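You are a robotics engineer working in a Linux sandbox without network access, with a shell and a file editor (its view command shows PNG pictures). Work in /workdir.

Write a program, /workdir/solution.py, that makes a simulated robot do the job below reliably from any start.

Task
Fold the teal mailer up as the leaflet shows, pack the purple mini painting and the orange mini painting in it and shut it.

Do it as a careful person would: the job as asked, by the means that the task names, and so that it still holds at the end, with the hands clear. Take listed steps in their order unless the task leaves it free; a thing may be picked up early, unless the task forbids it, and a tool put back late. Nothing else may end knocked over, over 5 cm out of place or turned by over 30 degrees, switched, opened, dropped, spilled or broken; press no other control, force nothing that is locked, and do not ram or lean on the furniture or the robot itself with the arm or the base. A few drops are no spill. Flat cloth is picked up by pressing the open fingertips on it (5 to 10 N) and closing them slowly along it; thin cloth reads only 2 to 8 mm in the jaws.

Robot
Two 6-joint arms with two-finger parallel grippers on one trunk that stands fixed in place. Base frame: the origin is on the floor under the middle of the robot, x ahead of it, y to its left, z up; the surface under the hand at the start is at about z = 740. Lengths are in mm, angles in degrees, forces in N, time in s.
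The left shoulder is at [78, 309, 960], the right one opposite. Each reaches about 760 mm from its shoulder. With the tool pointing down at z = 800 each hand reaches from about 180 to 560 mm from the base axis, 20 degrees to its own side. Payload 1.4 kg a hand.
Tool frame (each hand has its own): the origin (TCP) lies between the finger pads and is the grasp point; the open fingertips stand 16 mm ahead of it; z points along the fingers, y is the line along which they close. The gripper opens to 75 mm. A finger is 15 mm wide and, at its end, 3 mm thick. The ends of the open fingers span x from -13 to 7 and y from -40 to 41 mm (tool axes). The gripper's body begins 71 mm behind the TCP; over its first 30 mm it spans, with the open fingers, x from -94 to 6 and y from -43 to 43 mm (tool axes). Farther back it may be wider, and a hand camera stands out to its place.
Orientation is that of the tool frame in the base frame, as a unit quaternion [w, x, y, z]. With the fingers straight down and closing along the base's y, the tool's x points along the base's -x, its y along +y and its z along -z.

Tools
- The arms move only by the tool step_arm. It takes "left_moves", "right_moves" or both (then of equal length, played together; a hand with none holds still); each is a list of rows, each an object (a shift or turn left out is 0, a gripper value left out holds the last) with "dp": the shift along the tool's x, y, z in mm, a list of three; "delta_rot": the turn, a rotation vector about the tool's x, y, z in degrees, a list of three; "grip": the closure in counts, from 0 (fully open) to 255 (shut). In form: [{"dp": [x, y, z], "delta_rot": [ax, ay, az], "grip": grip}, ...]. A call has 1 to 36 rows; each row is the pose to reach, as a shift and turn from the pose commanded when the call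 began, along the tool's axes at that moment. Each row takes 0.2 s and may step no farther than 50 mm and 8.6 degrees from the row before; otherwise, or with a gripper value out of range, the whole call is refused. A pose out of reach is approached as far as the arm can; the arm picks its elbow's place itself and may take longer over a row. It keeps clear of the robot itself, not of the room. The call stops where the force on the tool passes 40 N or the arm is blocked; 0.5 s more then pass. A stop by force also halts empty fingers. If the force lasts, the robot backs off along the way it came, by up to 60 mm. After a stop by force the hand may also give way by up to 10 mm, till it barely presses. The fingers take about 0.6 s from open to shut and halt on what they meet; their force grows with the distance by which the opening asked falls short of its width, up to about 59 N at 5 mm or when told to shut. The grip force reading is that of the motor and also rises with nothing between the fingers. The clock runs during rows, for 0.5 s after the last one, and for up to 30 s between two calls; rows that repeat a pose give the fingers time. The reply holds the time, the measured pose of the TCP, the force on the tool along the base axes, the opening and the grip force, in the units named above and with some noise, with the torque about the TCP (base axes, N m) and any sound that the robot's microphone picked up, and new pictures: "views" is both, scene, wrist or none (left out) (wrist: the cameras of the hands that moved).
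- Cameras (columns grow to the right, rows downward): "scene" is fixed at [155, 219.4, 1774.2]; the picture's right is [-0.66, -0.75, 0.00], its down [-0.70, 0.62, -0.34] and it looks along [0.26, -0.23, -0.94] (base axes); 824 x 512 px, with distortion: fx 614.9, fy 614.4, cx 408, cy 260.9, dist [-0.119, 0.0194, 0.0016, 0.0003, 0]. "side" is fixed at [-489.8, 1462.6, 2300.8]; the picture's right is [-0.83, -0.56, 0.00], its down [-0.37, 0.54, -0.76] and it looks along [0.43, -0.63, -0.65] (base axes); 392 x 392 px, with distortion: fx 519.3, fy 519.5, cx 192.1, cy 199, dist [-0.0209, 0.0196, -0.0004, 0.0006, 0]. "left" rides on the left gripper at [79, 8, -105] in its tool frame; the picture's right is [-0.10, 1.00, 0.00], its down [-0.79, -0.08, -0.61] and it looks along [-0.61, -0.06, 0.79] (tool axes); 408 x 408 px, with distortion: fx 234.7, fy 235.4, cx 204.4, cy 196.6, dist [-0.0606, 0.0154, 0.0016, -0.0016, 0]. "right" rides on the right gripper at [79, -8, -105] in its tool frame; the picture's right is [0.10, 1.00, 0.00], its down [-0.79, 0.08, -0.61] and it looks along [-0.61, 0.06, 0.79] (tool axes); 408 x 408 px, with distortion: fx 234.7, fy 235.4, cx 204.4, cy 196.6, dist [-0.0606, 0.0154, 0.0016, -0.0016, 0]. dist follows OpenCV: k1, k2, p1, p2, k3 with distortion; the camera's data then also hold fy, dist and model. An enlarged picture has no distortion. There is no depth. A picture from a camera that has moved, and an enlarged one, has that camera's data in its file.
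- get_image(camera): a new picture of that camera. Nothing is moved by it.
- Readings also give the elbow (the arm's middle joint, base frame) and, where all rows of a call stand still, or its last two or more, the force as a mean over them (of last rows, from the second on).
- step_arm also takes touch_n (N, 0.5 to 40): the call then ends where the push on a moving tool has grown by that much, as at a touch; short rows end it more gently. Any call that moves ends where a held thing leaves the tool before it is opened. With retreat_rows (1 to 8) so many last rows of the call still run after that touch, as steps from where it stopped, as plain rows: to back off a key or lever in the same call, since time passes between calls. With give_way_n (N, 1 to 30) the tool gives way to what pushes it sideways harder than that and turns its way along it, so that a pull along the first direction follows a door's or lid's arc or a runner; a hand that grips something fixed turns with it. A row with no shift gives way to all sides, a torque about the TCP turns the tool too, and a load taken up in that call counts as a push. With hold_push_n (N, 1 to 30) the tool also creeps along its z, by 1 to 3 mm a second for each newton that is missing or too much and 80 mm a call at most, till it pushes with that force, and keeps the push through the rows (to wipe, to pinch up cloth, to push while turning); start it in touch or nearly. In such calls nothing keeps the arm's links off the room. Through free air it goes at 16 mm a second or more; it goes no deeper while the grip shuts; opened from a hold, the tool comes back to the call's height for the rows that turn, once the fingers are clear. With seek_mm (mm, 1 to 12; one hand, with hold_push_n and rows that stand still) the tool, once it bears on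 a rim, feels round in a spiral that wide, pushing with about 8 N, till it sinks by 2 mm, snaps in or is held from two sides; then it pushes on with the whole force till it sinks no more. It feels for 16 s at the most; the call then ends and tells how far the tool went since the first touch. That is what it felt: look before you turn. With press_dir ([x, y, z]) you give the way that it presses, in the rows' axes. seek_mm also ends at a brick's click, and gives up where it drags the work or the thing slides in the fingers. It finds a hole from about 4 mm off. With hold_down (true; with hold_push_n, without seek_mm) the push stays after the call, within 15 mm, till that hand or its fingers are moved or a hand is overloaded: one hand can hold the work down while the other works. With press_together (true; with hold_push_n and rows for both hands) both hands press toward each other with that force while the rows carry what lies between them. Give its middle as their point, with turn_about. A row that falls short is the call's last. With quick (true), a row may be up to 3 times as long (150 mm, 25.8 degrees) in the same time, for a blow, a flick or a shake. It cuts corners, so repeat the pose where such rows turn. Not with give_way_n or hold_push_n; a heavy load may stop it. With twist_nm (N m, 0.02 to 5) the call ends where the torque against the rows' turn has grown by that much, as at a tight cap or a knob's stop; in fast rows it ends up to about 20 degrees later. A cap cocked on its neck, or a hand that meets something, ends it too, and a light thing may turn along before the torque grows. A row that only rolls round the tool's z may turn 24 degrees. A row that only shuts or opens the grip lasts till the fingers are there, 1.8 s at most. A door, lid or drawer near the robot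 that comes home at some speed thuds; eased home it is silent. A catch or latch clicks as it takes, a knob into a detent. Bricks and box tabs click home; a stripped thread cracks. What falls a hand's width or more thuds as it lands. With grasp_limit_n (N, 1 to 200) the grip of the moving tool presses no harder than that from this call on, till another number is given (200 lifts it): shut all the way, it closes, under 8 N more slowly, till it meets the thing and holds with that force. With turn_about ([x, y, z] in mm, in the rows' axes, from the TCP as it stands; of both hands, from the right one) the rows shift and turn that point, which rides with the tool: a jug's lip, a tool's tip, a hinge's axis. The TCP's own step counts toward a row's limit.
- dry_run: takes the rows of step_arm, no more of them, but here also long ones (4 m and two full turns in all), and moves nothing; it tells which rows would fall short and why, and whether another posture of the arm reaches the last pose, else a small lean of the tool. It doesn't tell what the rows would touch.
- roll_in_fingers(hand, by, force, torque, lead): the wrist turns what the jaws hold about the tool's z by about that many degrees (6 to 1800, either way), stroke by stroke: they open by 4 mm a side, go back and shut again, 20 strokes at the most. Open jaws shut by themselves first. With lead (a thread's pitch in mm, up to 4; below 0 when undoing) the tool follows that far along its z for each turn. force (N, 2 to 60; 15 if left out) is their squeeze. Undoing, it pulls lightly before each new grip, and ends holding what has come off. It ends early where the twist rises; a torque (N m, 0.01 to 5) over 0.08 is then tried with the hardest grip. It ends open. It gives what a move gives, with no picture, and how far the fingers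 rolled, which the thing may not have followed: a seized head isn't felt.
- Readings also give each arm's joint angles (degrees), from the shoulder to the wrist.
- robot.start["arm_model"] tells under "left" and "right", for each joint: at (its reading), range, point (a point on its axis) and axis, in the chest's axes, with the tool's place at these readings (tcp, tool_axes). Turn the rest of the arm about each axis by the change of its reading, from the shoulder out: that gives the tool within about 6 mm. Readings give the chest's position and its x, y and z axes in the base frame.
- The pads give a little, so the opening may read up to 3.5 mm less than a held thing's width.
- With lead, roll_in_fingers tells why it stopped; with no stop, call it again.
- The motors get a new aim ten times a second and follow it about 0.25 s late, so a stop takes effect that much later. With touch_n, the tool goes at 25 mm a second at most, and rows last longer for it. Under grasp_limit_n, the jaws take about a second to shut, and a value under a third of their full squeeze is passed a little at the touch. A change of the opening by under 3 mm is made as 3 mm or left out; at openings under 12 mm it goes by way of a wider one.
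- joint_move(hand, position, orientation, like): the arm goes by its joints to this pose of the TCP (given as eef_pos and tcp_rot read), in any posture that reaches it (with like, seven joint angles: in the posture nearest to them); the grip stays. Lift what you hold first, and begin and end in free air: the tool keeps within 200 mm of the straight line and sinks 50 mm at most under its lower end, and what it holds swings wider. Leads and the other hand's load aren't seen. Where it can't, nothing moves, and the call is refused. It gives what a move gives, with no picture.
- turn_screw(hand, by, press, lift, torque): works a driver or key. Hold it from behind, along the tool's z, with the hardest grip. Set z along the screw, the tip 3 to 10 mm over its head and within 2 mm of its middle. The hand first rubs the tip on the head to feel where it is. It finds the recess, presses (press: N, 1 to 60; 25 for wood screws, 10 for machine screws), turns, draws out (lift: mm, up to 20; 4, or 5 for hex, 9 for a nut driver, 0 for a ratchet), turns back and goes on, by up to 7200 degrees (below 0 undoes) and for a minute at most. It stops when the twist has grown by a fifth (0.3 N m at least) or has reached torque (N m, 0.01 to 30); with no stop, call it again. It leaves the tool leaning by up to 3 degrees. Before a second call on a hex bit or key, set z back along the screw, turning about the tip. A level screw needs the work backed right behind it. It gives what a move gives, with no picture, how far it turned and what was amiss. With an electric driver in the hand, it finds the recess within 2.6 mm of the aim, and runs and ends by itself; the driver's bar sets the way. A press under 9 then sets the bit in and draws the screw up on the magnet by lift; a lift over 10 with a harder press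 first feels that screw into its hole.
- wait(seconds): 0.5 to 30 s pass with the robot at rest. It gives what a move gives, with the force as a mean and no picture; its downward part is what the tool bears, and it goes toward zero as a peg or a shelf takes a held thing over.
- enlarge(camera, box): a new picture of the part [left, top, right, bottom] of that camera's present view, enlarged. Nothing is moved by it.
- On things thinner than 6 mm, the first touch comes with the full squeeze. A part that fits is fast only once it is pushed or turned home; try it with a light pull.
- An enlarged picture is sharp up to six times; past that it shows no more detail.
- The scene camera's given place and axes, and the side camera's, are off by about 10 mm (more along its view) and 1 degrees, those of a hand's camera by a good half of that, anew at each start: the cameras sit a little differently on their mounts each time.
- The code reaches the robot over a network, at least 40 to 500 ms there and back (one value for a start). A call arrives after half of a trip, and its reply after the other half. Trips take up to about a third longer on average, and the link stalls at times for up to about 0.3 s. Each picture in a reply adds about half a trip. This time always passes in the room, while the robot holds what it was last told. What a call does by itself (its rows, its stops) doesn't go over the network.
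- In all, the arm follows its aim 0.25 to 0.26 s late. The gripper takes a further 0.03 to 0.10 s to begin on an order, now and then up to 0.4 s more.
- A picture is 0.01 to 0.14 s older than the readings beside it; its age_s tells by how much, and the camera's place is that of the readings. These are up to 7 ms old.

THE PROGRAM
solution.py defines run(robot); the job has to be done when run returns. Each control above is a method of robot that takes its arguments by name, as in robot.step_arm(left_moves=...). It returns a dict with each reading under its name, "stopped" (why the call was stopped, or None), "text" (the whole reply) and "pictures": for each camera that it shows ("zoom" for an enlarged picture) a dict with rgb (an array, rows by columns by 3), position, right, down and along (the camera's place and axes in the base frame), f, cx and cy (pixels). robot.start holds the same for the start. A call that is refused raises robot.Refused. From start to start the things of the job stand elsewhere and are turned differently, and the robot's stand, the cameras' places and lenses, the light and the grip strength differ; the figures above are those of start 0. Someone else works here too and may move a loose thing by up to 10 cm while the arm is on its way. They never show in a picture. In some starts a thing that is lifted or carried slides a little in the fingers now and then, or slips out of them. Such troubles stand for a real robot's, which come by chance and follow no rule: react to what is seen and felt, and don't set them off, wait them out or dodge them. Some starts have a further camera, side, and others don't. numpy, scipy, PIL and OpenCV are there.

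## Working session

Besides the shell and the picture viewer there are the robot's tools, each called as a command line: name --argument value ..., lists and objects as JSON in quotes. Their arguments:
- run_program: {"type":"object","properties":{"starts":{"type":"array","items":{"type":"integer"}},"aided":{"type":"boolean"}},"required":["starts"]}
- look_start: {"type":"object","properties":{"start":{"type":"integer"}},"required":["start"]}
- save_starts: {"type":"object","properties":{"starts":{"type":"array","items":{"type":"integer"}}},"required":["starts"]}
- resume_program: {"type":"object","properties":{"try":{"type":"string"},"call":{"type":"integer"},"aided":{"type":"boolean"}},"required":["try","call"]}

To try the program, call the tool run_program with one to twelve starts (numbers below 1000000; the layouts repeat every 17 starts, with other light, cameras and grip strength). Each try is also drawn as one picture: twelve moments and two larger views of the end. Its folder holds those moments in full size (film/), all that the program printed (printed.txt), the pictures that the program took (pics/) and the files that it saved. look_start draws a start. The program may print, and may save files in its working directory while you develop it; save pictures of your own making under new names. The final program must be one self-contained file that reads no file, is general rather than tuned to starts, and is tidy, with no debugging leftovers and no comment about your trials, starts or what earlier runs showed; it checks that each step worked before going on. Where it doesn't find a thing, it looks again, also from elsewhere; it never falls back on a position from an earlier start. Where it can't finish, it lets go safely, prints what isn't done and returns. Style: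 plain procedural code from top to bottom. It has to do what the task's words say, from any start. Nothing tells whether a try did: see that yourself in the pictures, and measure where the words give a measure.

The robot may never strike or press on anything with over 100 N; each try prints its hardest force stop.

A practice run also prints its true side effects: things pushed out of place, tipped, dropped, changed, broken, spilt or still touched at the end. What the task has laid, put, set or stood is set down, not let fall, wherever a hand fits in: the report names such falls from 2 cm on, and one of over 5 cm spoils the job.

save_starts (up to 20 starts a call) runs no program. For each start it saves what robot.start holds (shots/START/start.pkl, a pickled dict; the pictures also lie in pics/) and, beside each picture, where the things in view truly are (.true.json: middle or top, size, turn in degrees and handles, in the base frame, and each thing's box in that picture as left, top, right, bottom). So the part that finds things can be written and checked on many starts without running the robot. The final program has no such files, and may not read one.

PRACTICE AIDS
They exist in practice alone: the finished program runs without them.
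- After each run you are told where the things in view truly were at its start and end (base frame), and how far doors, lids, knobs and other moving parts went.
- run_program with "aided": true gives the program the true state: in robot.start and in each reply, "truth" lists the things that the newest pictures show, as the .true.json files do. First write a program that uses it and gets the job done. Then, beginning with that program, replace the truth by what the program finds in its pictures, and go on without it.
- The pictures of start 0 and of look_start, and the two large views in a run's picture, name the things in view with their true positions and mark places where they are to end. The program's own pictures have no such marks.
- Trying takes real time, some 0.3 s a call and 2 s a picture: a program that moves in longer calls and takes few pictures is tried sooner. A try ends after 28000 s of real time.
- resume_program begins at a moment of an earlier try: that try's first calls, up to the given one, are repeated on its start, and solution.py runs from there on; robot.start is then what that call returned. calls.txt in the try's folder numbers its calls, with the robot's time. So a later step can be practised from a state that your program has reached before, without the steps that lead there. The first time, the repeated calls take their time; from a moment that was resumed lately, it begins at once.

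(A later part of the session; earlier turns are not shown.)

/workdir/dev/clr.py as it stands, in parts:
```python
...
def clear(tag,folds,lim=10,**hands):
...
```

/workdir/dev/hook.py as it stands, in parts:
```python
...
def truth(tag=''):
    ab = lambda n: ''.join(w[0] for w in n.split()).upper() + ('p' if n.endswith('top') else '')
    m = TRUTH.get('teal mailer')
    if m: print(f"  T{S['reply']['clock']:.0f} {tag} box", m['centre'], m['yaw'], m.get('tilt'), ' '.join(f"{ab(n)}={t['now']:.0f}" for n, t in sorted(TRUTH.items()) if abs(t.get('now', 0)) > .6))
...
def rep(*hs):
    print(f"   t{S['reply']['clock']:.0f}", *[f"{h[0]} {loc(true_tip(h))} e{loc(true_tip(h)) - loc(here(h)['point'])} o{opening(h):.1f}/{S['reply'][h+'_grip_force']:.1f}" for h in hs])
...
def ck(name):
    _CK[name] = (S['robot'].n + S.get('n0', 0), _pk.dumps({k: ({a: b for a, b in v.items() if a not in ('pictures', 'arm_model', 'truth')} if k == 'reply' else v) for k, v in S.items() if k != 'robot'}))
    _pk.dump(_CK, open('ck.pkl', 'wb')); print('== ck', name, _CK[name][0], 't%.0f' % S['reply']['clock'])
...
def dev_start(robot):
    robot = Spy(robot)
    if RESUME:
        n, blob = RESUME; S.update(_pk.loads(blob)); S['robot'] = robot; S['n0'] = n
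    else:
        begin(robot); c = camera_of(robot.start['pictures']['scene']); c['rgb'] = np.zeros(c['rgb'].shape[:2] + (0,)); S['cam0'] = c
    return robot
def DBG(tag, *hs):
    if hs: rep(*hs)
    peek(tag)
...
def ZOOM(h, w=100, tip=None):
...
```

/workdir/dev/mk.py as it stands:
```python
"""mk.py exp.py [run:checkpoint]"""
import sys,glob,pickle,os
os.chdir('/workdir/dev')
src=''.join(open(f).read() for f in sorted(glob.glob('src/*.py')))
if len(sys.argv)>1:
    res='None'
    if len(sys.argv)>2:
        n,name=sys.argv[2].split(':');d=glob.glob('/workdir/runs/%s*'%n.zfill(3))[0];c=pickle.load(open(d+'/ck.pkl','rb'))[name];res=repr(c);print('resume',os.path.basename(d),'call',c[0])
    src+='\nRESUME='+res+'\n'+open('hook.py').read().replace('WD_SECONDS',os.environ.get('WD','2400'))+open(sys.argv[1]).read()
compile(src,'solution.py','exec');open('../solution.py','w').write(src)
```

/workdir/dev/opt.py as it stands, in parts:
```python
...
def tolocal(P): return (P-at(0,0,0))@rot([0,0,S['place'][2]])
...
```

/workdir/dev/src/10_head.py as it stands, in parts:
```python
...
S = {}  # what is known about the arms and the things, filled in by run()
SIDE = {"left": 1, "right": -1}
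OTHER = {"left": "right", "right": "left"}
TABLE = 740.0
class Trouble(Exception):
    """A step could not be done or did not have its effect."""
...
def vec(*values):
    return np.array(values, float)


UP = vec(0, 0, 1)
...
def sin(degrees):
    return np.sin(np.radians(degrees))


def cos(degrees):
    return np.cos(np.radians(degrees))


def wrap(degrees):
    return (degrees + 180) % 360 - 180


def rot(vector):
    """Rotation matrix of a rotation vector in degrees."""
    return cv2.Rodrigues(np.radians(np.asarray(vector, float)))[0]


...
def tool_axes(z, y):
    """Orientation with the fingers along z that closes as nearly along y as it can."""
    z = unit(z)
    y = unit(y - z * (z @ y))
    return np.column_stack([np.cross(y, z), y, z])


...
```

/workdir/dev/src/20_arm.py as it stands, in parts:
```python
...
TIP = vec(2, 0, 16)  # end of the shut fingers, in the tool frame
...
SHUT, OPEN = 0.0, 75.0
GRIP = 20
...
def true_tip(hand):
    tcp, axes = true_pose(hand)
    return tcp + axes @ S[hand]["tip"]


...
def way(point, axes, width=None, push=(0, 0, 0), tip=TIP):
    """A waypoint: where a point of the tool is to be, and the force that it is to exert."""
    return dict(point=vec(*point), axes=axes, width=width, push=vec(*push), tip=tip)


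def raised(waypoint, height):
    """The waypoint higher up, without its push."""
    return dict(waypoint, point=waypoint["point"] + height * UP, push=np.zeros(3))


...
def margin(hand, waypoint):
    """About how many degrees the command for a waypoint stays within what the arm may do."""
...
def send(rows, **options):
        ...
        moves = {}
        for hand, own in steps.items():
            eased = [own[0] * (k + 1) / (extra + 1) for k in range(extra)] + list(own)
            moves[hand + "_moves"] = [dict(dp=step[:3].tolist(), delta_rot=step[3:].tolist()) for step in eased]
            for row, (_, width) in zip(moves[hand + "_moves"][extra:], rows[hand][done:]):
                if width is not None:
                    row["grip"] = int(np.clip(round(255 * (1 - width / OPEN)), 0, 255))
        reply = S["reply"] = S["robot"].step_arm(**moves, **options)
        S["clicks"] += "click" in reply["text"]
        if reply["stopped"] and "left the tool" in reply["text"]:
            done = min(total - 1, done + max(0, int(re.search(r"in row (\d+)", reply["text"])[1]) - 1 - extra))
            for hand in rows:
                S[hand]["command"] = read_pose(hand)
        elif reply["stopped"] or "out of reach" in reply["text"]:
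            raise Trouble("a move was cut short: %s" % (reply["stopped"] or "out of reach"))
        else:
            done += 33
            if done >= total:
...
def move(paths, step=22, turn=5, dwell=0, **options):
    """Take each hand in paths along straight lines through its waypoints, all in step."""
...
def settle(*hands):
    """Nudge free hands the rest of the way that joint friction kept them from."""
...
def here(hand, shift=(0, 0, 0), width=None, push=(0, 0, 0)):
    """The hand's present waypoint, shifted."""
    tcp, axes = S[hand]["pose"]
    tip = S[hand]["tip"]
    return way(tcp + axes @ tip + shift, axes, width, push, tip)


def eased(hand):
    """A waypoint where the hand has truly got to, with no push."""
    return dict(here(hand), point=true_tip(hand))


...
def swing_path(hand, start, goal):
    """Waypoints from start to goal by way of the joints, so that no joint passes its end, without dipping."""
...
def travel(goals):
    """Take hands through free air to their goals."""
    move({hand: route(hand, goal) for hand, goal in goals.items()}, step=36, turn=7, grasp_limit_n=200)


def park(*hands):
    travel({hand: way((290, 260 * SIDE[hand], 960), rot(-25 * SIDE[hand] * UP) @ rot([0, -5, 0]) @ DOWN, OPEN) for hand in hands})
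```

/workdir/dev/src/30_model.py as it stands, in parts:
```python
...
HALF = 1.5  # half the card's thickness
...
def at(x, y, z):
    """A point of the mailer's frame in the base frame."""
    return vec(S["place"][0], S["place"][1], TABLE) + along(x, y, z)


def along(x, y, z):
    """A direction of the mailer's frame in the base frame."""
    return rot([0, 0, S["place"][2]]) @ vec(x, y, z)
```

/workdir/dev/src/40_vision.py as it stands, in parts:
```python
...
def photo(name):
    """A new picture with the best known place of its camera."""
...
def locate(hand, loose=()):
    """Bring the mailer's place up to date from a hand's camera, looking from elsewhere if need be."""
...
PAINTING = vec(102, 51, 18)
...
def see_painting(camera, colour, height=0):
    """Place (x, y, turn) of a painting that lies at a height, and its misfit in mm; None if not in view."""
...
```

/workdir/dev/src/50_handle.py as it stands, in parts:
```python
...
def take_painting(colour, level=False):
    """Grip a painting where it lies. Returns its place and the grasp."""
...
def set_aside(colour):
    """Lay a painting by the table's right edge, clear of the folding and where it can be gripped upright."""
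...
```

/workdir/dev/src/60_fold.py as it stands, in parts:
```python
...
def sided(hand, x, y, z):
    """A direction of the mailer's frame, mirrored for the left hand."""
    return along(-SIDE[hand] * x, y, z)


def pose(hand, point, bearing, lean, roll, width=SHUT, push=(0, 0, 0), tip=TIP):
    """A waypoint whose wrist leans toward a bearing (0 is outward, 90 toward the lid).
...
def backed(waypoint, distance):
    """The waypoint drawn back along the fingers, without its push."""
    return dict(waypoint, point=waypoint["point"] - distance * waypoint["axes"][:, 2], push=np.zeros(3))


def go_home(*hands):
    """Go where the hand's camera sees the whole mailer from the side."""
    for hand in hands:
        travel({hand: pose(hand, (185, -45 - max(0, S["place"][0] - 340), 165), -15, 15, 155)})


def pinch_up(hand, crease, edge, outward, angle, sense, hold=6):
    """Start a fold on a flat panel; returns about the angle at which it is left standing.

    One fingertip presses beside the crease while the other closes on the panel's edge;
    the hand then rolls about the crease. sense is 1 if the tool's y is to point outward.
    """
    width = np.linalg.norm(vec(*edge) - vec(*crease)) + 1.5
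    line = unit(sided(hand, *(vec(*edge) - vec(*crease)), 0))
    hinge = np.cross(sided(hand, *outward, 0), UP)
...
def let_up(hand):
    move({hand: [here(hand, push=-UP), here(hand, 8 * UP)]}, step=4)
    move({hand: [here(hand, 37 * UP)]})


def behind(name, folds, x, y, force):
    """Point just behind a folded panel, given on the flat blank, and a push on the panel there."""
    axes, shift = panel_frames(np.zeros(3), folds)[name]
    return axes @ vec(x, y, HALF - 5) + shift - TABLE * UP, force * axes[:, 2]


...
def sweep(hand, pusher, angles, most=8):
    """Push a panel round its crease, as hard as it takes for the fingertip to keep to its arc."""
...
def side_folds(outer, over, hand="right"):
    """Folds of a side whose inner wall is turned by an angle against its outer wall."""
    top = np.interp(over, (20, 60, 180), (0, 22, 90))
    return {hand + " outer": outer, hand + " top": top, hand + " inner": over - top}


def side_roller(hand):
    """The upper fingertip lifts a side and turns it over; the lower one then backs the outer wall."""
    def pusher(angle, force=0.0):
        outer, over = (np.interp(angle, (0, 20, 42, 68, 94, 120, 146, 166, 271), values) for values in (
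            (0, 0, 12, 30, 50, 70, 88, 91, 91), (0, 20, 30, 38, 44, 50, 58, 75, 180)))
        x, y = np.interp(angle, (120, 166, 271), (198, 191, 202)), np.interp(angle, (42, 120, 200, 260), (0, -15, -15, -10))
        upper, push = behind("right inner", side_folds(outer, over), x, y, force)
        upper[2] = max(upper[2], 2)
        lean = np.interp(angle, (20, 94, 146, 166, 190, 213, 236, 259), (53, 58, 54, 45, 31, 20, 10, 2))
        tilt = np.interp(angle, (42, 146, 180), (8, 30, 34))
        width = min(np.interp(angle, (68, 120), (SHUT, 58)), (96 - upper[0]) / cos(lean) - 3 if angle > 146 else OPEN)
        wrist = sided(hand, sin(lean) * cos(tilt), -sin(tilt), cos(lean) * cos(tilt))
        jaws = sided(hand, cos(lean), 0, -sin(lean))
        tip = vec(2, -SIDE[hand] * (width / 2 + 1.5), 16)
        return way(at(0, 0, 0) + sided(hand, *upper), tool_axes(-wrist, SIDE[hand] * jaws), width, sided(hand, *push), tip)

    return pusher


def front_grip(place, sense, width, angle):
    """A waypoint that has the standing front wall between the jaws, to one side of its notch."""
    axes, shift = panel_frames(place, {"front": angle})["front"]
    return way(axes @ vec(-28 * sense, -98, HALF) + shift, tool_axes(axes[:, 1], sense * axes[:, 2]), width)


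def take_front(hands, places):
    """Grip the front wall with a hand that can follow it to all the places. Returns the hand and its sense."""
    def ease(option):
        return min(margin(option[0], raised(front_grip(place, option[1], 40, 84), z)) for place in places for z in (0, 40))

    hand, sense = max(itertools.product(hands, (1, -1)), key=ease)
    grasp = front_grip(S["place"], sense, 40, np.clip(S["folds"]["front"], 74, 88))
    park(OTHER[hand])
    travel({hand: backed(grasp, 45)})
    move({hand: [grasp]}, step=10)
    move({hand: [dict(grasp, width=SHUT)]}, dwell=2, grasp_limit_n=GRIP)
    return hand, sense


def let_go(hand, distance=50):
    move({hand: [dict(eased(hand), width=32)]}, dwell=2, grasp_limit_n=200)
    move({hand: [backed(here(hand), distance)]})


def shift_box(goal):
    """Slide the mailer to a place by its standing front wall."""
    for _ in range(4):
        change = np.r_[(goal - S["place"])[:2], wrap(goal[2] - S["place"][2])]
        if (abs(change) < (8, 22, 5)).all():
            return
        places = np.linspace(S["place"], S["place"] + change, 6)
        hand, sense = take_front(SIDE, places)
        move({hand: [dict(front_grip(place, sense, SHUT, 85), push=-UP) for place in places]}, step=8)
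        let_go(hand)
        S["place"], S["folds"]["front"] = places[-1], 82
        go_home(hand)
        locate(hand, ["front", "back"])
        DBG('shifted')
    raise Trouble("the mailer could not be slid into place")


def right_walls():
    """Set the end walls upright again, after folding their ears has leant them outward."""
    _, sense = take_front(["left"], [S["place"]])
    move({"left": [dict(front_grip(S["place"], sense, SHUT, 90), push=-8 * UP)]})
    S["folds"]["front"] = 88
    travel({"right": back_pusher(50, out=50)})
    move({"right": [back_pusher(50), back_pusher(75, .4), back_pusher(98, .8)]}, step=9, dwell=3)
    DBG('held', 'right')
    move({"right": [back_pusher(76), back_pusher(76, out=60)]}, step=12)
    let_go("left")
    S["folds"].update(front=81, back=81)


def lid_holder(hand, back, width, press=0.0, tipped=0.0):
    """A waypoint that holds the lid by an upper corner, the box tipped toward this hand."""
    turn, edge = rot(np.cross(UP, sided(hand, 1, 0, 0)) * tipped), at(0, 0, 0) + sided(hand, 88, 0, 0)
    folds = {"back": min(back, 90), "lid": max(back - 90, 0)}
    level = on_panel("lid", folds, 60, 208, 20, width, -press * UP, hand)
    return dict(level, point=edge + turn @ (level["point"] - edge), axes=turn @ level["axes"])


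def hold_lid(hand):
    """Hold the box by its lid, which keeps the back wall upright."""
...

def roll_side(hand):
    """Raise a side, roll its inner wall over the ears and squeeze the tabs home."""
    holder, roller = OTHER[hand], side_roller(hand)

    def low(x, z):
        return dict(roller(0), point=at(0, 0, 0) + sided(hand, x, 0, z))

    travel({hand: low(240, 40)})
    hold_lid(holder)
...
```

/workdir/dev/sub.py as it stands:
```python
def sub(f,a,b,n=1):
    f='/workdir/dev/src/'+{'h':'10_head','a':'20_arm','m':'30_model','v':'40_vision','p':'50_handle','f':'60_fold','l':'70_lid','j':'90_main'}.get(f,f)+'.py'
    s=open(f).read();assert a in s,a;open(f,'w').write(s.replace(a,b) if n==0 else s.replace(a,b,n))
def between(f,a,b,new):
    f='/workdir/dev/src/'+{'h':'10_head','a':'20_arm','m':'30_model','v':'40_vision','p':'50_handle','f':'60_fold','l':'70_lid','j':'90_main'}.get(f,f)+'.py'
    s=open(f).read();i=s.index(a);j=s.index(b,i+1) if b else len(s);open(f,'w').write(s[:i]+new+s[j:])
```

View /tmp/m.png

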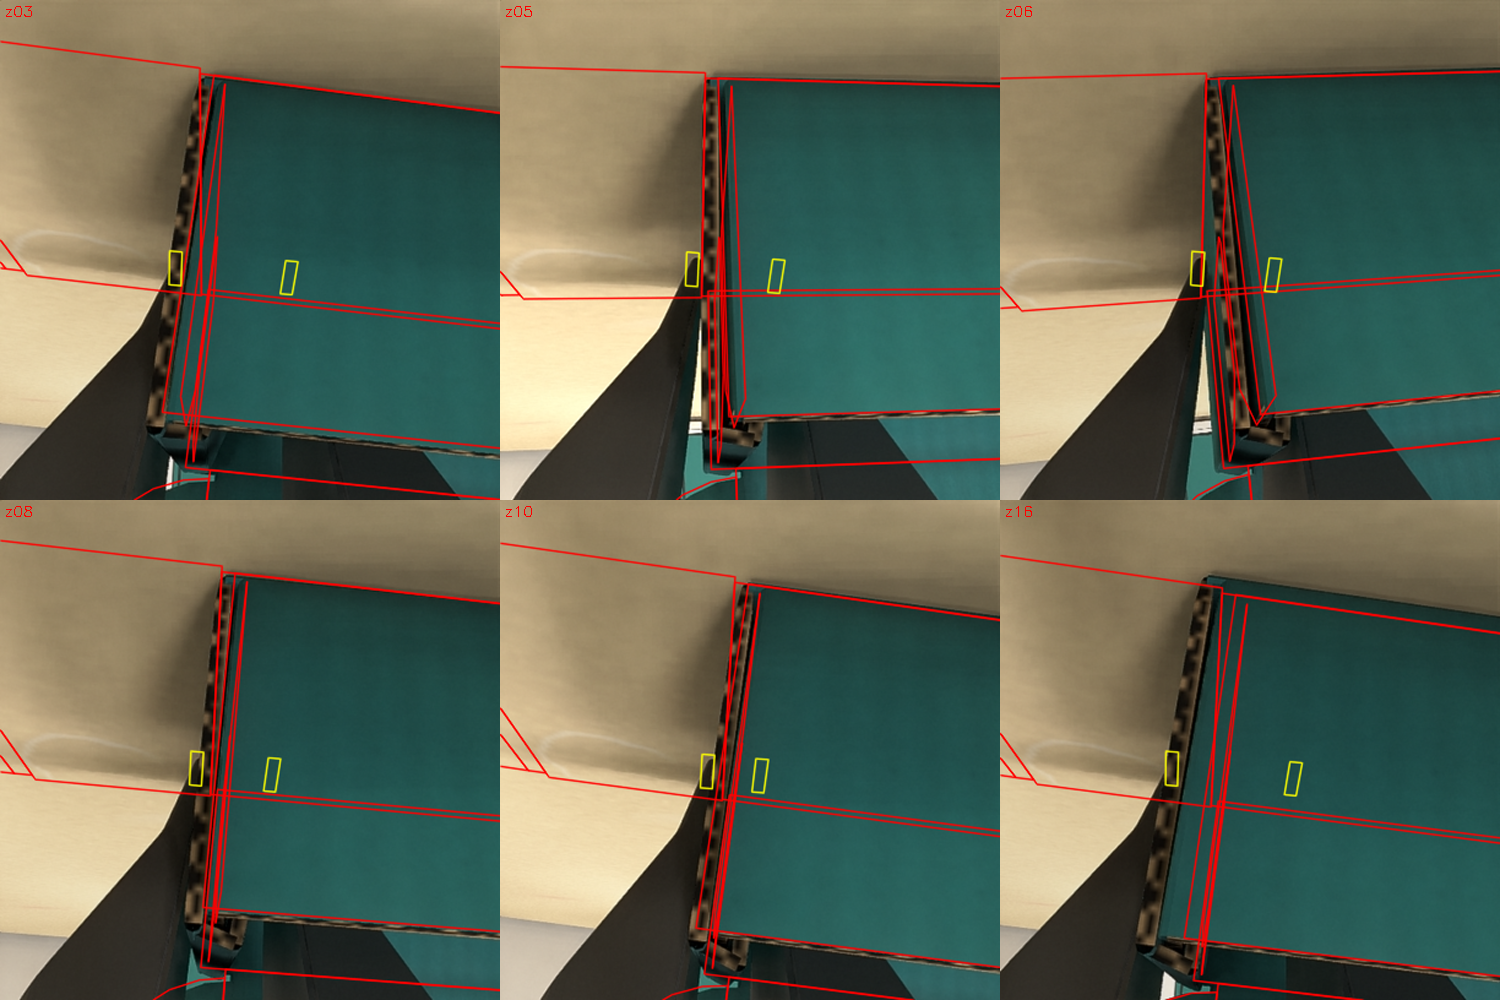

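```bash
cd /workdir/dev; python3 - <<'E'
from sub import *
between('f','def side_roller','def front_grip','''def straddling(hand, lean, tilt):
    """Orientation that closes across a side wall, the wrist leaning outward and tilted toward the front."""
    wrist = sided(hand, sin(lean) * cos(tilt), -sin(tilt), cos(lean) * cos(tilt))
    return tool_axes(-wrist, SIDE[hand] * sided(hand, cos(lean), 0, -sin(lean)))


def side_roller(hand):
    """The upper fingertip lifts a side and turns it over; the lower one then backs the outer wall."""
    def pusher(angle, force=0.0):
        outer, over = (np.interp(angle, (0, 20, 42, 68, 94, 120, 146, 166, 271), values) for values in (
            (0, 0, 12, 30, 50, 70, 88, 91, 91), (0, 20, 30, 38, 44, 50, 58, 75, 180)))
        x, y = np.interp(angle, (120, 166, 271), (198, 191, 202)), np.interp(angle, (42, 120, 200, 260), (0, -15, -15, -10))
        upper, push = behind("right inner", side_folds(outer, over), x, y, force)
        upper[2] = max(upper[2], 2)
        lean = np.interp(angle, (20, 94, 146, 166, 190, 213, 236, 259), (53, 58, 54, 45, 31, 20, 10, 0))
        axes = straddling(hand, lean, np.interp(angle, (42, 146, 180), (8, 30, 33)))
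        width = min(np.interp(angle, (68, 120), (SHUT, 58)), (96 - upper[0]) / cos(lean) - 3 if angle > 146 else OPEN)
        tip = vec(2, -SIDE[hand] * (width / 2 + 1.5), 16)
        return way(at(0, 0, 0) + sided(hand, *upper), axes, width, sided(hand, *push), tip)

    return pusher


''')
sub('f','def roll_side','''def seat_tabs(hand):
    """Squeeze the inner wall upright, rocking its tabs over the base, then press them into their slots."""
    def squeeze(x, lean, width):
        return way(at(0, 0, 0) + sided(hand, x, -8, 21), straddling(hand, lean, 33), width)

    move({hand: [squeeze(79, 0, 20), squeeze(81, 4, 12), squeeze(83, 8, SHUT)]}, turn=2, dwell=3, grasp_limit_n=25)
    ZOOM(hand); truth('rocked')
    move({hand: [squeeze(85, -3, SHUT)]}, turn=2, dwell=1)
    ZOOM(hand); truth('back')
    wall = true_tip(hand)
    move({hand: [dict(eased(hand), width=24)]}, dwell=2, grasp_limit_n=200)
    ZOOM(hand); truth('open')
    top = way(wall + sided(hand, -1, -12, 0) + (TABLE + 67 - wall[2]) * UP, straddling(hand, 0, 26), SHUT)
    move({hand: [dict(raised(top, 14), width=24)]}, step=10)
    move({hand: [raised(top, 6)]}, dwell=2)
    settle(hand)
    ZOOM(hand); truth('above')
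    clicks = S["clicks"]
    for force in (5, 10, 15, 20):
        move({hand: [top, dict(top, push=-force * UP)] if force == 5 else [dict(top, push=-force * UP)]}, step=3, dwell=1)
        ZOOM(hand); truth('press%d' % force)
        if S["clicks"] > clicks:
            break
    let_up(hand)


def roll_side''')
E
cat > x2.py <<'E'
def run(robot):
    dev_start(robot); hand='right'
    seat_tabs(hand)
    let_go('left',85); DBG('rest'); ck('side1')
E
sed -i 's/f"{ab(n)}={t\[.now.\]:.0f}" for n, t in sorted(TRUTH.items()) if abs(t.get(.now., 0)) > .6/f"{ab(n)}={t['"'"'now'"'"']:.0f}" for n, t in sorted(TRUTH.items()) if abs(t.get('"'"'now'"'"', 0)) > 3.4/' hook.py; grep -n "3.4" hook.py | cut -c1-80; python3 mk.py x2.py 60:r259
```

```text
21:    if m: print(f"  T{S['reply']['clock']:.0f} {tag} box", m['centre'], m['ya
resume 060_start11 call 470
```

resume_program --try "060_start11" --call 470 --aided true

```text
start 11: the program ran to its end; ended at 866 s after 19 calls; force stops 0; side effects: none; picture: runs/061_start11/film.png
truly, at the start (base frame, mm): teal mailer middle [405.0, 61.0, 741.0], turned -70.0 degrees; purple mini painting middle [314.0, -186.0, 749.0], turned -115.0 degrees; teal mailer inside top [409.0, 62.0, 743.0], turned -70.0 degrees; orange mini painting middle [477.0, -279.0, 749.0], turned 2.0 degrees; teal mailer left front ear middle [285.0, 134.0, 741.0], turned to -0.0 degrees (shut 90.0, open 0.0); teal mailer front wall middle [323.0, 30.0, 741.0], turned to 0.0 degrees (shut 90.0, open 0.0); teal mailer left outer wall middle [363.0, 173.0, 741.0], turned to -0.0 degrees (shut 90.0, open 0.0); teal mailer left wall top middle [351.0, 206.0, 741.0], turned to 0.0 degrees (shut 90.0, open 0.0); teal mailer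 right front ear middle [362.0, -72.0, 741.0], turned to -0.0 degrees (shut 90.0, open 0.0); teal mailer left inner wall middle [339.0, 238.0, 741.0], turned to 0.0 degrees (shut 90.0, open 0.0); teal mailer right inner wall middle [471.0, -117.0, 741.0], turned to 0.0 degrees (shut 90.0, open 0.0); teal mailer left back ear middle [448.0, 194.0, 741.0], turned to 0.0 degrees (shut 90.0, open 0.0); teal mailer right wall top middle [459.0, -84.0, 741.0], turned to 0.0 degrees (shut 90.0, open 0.0); teal mailer back wall middle [488.0, 91.0, 741.0], turned to -0.0 degrees (shut 90.0, open 0.0); teal mailer right outer wall middle [447.0, -52.0, 741.0], turned to -0.0 degrees (shut 90.0, open 0.0); teal mailer right back ear middle [524.0, -12.0, 741.0], turned to 0.0 degrees (shut 90.0, open 0.0)
truly, at the end (base frame, mm): teal mailer middle [357.0, 14.0, 741.0], turned -91.0 degrees; purple mini painting middle [278.0, -337.0, 749.0], turned 179.0 degrees; teal mailer inside top [361.0, 14.0, 743.0], turned -91.0 degrees; orange mini painting middle [498.0, -341.0, 749.0], turned -1.0 degrees; teal mailer right wall top middle [356.0, -71.0, 805.0], turned to 80.4 degrees (shut 90.0, open 0.0); teal mailer right lid wing middle [412.0, -87.0, 860.0], turned to -3.0 degrees (shut 90.0, open 0.0); teal mailer left lid wing middle [413.0, 113.0, 860.0], turned to 0.1 degrees (shut 90.0, open 0.0); teal mailer right front ear middle [324.0, -71.0, 773.0], turned to 89.5 degrees (shut 90.0, open 0.0); teal mailer right inner wall middle [356.0, -68.0, 775.0], turned to 98.8 degrees (shut 90.0, open 0.0); teal mailer right outer wall middle [356.0, -75.0, 773.0], turned to 89.6 degrees (shut 90.0, open 0.0); teal mailer right back ear middle [387.0, -72.0, 771.0], turned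 to 89.5 degrees (shut 90.0, open 0.0); teal mailer lid middle [412.0, 13.0, 859.0], turned to 1.1 degrees (shut 90.0, open 0.0); teal mailer front wall middle [300.0, 14.0, 773.0], turned to 87.9 degrees (shut 90.0, open 0.0); teal mailer tuck flap middle [410.0, 13.0, 942.0], turned to -0.8 degrees (shut 90.0, open 0.0); teal mailer back wall middle [413.0, 13.0, 773.0], turned to 90.5 degrees (shut 90.0, open 0.0); teal mailer left back ear middle [390.0, 98.0, 771.0], turned to 90.4 degrees (shut 90.0, open 0.0)
truly, parts that move: teal mailer left front ear turns from 90 (shut) to 0 (open) degrees: -0 at the start, -0 to 90.5 on the way, 90.5 at the end; teal mailer front wall turns from 90 (shut) to 0 (open) degrees: 0 at the start, 0 to 87.9 on the way, 87.9 at the end; teal mailer left outer wall turns from 90 (shut) to 0 (open) degrees: -0 at the start, -0 to -0 on the way, -0 at the end; teal mailer left wall top turns from 90 (shut) to 0 (open) degrees: 0 at the start, 0 to 0 on the way, 0 at the end; teal mailer right front ear turns from 90 (shut) to 0 (open) degrees: -0 at the start, -0 to 92.1 on the way, 89.5 at the end; teal mailer left inner wall turns from 90 (shut) to 0 (open) degrees: 0 at the start, 0 to 0 on the way, 0 at the end; teal mailer right inner wall turns from 90 (shut) to 0 (open) degrees: 0 at the start, 0 to 106.6 on the way, 98.8 at the end; teal mailer left back ear turns from 90 (shut) to 0 (open) degrees: 0 at the start, 0 to 90.4 on the way, 90.4 at the end
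   t845 r [ 83.1 -11.5  24.6] e[ 0.1 -3.5  3.6] o13.5/21.3
  T845 rocked box [357.0, 14.0, 741.0] -91.0 0 BW=90 FW=83 LBE=90 LFE=90 RBE=90 RFE=89 RIW=102 ROW=90 RWTp=72
   t847 r [ 85.9 -10.9  23.9] e[ 0.9 -2.9  2.9] o9.2/26.1
  T847 back box [357.0, 14.0, 741.0] -91.0 0 BW=90 FW=83 LBE=90 LFE=90 RBE=90 RFE=90 RIW=107 ROW=90 RWTp=74
   t849 r [ 87.3 -12.7  24.1] e[ 1.4 -1.8  0.2] o24.3/0.1
  T849 open box [357.0, 14.0, 741.0] -91.0 0 BW=90 FW=83 LBE=90 LFE=90 RBE=90 RFE=90 RIW=103 ROW=90 RWTp=76
   t856 r [ 84.5 -22.2  74.8] e[-0.4  0.7  1.8] o0.0/37.0
  T856 above box [357.0, 14.0, 741.0] -91.0 0 BW=90 FW=83 LBE=90 LFE=90 RBE=90 RFE=90 RIW=102 ROW=90 RWTp=77
  >> heard: click, click
   t858 r [ 83.2 -21.3  70.3] e[-1.8  1.5  3.3] o0.0/37.1
  T858 press5 box [357.0, 14.0, 741.0] -91.0 0 BW=90 FW=88 LBE=90 LFE=90 RBE=90 RFE=90 RIW=99 ROW=90 RWTp=80
  T865 rest box [357.0, 14.0, 741.0] -91.0 0 BW=90 FW=88 LBE=90 LFE=90 RBE=90 RFE=90 RIW=99 ROW=90 RWTp=80
== ck side1 489 t865
```

```bash
cd /workdir/dev; python3 - <<'E'
from sub import *
sub('a','''        S["clicks"] += "click" in reply["text"]
''','''        S["clicks"] += "".join(re.findall("heard:.*", reply["text"])).count("click")
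''')
between('f','def go_home','def pinch_up','''def go_home(hand):
    """Go where the hand's camera sees the whole mailer from the side."""
    lookout = pose(hand, (185, -45 - max(0, S["place"][0] - 340), 165), -15, 15, 155)
    square, centre = rot((-90 - S["place"][2]) * UP), at(0, 0, 0)
    travel({hand: dict(lookout, point=centre + square @ (lookout["point"] - centre), axes=square @ lookout["axes"])})


''')
between('f','def seat_tabs',None,'''def seat_tabs(hand, clicks):
    """Squeeze the inner wall upright, rocking its tabs over the base, then press them home till both have clicked."""
    def squeeze(x, lean, width):
        return way(at(0, 0, 0) + sided(hand, x, -8, 21), straddling(hand, lean, 33), width)

    move({hand: [squeeze(79, 0, 20), squeeze(81, 4, 12), squeeze(83, 8, SHUT)]}, turn=2, dwell=3, grasp_limit_n=25)
    move({hand: [squeeze(85, -3, SHUT)]}, turn=2, dwell=1)
    rep(hand); truth('squeezed')
    wall = true_tip(hand)
    top = way(wall + sided(hand, -1, -12, TABLE + 67 - wall[2]), straddling(hand, 0, 26), SHUT)
    move({hand: [dict(eased(hand), width=24)]}, dwell=2, grasp_limit_n=200)
    move({hand: [dict(raised(top, 14), width=24)]}, step=10)
    move({hand: [raised(top, 6)]}, dwell=2)
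    settle(hand)
    move({hand: [top, dict(top, push=-7 * UP)]}, step=3, dwell=1)
    if S["clicks"] < clicks + 2:
        move({hand: [dict(top, push=-16 * UP)]}, dwell=2)
    DBG('pressed', hand)
    let_up(hand)


def roll_side(hand):
    """Raise a side, roll its inner wall over the ears and lock its tabs in the base."""
    holder, roller, clicks = OTHER[hand], side_roller(hand), S["clicks"]

    def low(x, z):
        return dict(roller(0), point=at(0, 0, 0) + sided(hand, x, 0, z))

    travel({hand: low(240, 40)})
    hold_lid(holder)
    move({hand: [low(238, 6)], holder: [lid_holder(holder, 94, SHUT, 0, 7)]}, step=8, turn=2)
    settle(hand)
    DBG('tipped', holder)
    move({hand: [low(203, 5)]}, step=6)
    move({hand: [roller(34, .5)], holder: [lid_holder(holder, 94, SHUT, 1)]}, step=5, turn=2)
    move({holder: [lid_holder(holder, 94, SHUT, 6)]})
    sweep(hand, roller, np.linspace(46, 259, 19), most=4)
    DBG('rolled', hand)
    seat_tabs(hand, clicks)
    S["folds"].update(side_folds(90, 180, hand), front=88, back=90)
    let_go(holder, 85)
    DBG('rest')
''')
between('f','def take_front','def let_go','''def take_front(hands, places):
    """Grip the front wall with a hand that can follow it to all the places. Returns the hand and its sense."""
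    def ease(option):
        return min(margin(option[0], raised(front_grip(place, option[1], 40, 84), z)) for place in places for z in (0, 40))

    hand, sense = max(itertools.product(hands, (1, -1)), key=ease)
    grasp = front_grip(S["place"], sense, 40, np.clip(S["folds"]["front"], 74, 88))
    park(OTHER[hand])
    travel({hand: backed(grasp, 45)})
    move({hand: [grasp]}, step=10)
    move({hand: [dict(grasp, width=SHUT)]}, dwell=2, grasp_limit_n=GRIP)
    return hand, sense


''')
between('f','def shift_box','def right_walls','''def shift_box(goal, hands=SIDE):
    """Slide the mailer to a place by its standing front wall."""
    for _ in range(4):
        change = np.r_[(goal - S["place"])[:2], wrap(goal[2] - S["place"][2])]
        if (abs(change) < (8, 22, 5)).all():
            return
        places = np.linspace(S["place"], S["place"] + change, 6)
        hand, sense = take_front(hands, places)
        move({hand: [dict(front_grip(place, sense, SHUT, 86), push=-UP) for place in places]}, step=8)
        let_go(hand)
        S["place"], S["folds"]["front"] = places[-1], max(82, S["folds"]["front"])
        go_home(hand)
        locate(hand, ["front", "back"])
        DBG('shifted')
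    raise Trouble("the mailer could not be slid into place")


''')
open('src/70_lid.py','w').write('''

# ---------------------------------------------------------------- packing

def packing_place():
    """Where the box stands with its lid alongside the right arm, clear of the wrist."""
    x = max(375, S["table"]["near"] + 125)
    return vec(x, 20, np.degrees(np.arctan2(320, x - 60)) - 174)


def pack(colour, layer):
    """Lay a painting in the box, on as many others as layer says."""
    def over(x, y, z, width=SHUT, press=0.0):
        return way(at(x, y, z), tool_axes(-UP, along(0, -1, 0)), width, -press * UP)

    rest = 2 * HALF + layer * PAINTING[2] + 5
    set_aside(colour)
    take_painting(colour, level=True)
    move({"right": [here("right", 40 * UP)]})
    move({"right": swing_path("right", here("right"), over(175, -12, 92)) + [over(12, -1, 88)]}, step=20)
    settle("right")
    print(see_painting(photo("right"), colour, 83), over(12, -1, 88)["point"], S["place"])
    ZOOM("right", 200)
    move({"right": [over(12, -1, rest + 3), over(12, -1, rest, press=2)]}, step=7)
    ZOOM("right", 200)
    move({"right": [dict(eased("right"), width=61)]}, dwell=2, grasp_limit_n=200)
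    move({"right": [here("right", (92 - rest) * UP)]}, step=10)
    ZOOM("right", 200)
    move({"right": [over(175, -12, 100, OPEN)]})
''')
E
cat > g3.py <<'E'
from opt import *
for h in SIDE: S[h].update(tip=TIP)
F={'back':90,'front':88,**side_folds(90,180,'right'),**side_folds(90,180,'left'),**{f'{h} {e} ear':90 for h in SIDE for e in('front','back')}}
for near in (130,298):
    S['table']=dict(near=near);S['place']=packing_place();print(S['place'])
    for p,wd in (((12,-1,8),51),((12,-1,8),61),((12,-1,26),61),((12,-1,88),51),((100,-6,90),51),((175,-12,92),51)):
        w=way(at(*p),tool_axes(-UP,along(0,-1,0)),wd);print(p,w['point'],tolocal(at(0,0,0)+w['axes'][:,0]),round(margin('right',w)),end=' ');clear('',F,lim=22,right=w)
    for s in (1,-1):
        print(s,[round(margin('right',front_grip(pl,s,40,86))) for pl in np.linspace(vec(366,20,-90),S['place'],4)],end='');clear('',F,lim=22,right=front_grip(S['place'],s,3,86))
E
python3 g3.py
```

```text
[ 375.   20. -129.]
(12, -1, 8) [367.  11. 748.] [1. 0. 0.] 33  r m33 fin/lid 7 fin/LFE 8 fin/LBE 9 fin/LO 7 fin/LT 4 fin/LI 6 fin/LW 7 body/front 20 body/back 20 body/lid 13 body/LFE 18 body/LBE 19 body/LO 15 body/LT 14 body/LI 16 body/LW 13 arm/lid 14 arm/flap 14
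(12, -1, 8) [367.  11. 748.] [1. 0. 0.] 33  r m33 fin/front 7 fin/back 7 fin/lid 2 fin/LFE 8 fin/LBE 8 fin/LO 7 fin/LT 4 fin/LI 6 fin/LW 2 body/front 20 body/back 20 body/lid 13 body/LFE 18 body/LBE 19 body/LO 15 body/LT 14 body/LI 16 body/LW 13 arm/lid 14 arm/flap 14
(12, -1, 26) [367.  11. 766.] [1. 0. 0.] 30  r m30 fin/lid 2 fin/LW 2 body/lid 13 body/LW 13 arm/lid 15 arm/flap 14
(12, -1, 88) [367.  11. 828.] [1. 0. 0.] 19  r m19 fin/lid 7 fin/LW 7 body/lid 13 body/flap 13 body/LW 13 arm/flap 18
(100, -6, 90) [308. -54. 830.] [1. 0. 0.] 32  r m34 body/lid 18 body/flap 18 body/RW 18
(175, -12, 92) [ 257. -109.  832.] [1. 0. 0.] 18  r m41
1 [-24, -38, -52, -59] r m-59 [  55.   44.   -4.   50.   -4. -177.] fin/front 0
-1 [26, 26, 27, 30] r m31 fin/front 0
[ 423.   20. -133.]
(12, -1, 8) [414.  12. 748.] [ 1. -0.  0.] 15  r m15 fin/lid 7 fin/LFE 8 fin/LBE 9 fin/LO 7 fin/LT 4 fin/LI 6 fin/LW 7 body/front 20 body/back 20 body/lid 13 body/LFE 18 body/LBE 19 body/LO 15 body/LT 14 body/LI 16 body/LW 13 arm/lid 14 arm/flap 14
(12, -1, 8) [414.  12. 748.] [ 1. -0.  0.] 15  r m15 fin/front 7 fin/back 7 fin/lid 2 fin/LFE 8 fin/LBE 8 fin/LO 7 fin/LT 4 fin/LI 6 fin/LW 2 body/front 20 body/back 20 body/lid 13 body/LFE 18 body/LBE 19 body/LO 15 body/LT 14 body/LI 16 body/LW 13 arm/lid 14 arm/flap 14
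(12, -1, 26) [414.  12. 766.] [ 1. -0.  0.] 13  r m13 fin/lid 2 fin/LW 2 body/lid 13 body/LW 13 arm/lid 15 arm/flap 14
(12, -1, 88) [414.  12. 828.] [ 1. -0.  0.] 1  r m1 [ 42.  70. -63.  84.   0.  -5.] fin/lid 7 fin/LW 7 body/lid 13 body/flap 13 body/LW 13 arm/flap 18
(100, -6, 90) [351. -50. 830.] [ 1. -0.  0.] 29  r m29 body/lid 18 body/flap 18 body/RW 18
(175, -12, 92) [ 296. -101.  832.] [ 1. -0.  0.] 30  r m38
1 [-24, -38, -52, -59] r m-59 [  50.   52.  -18.   57.   -4. -177.] fin/front 0
-1 [26, 31, 31, 22] r m22 fin/front 0
```

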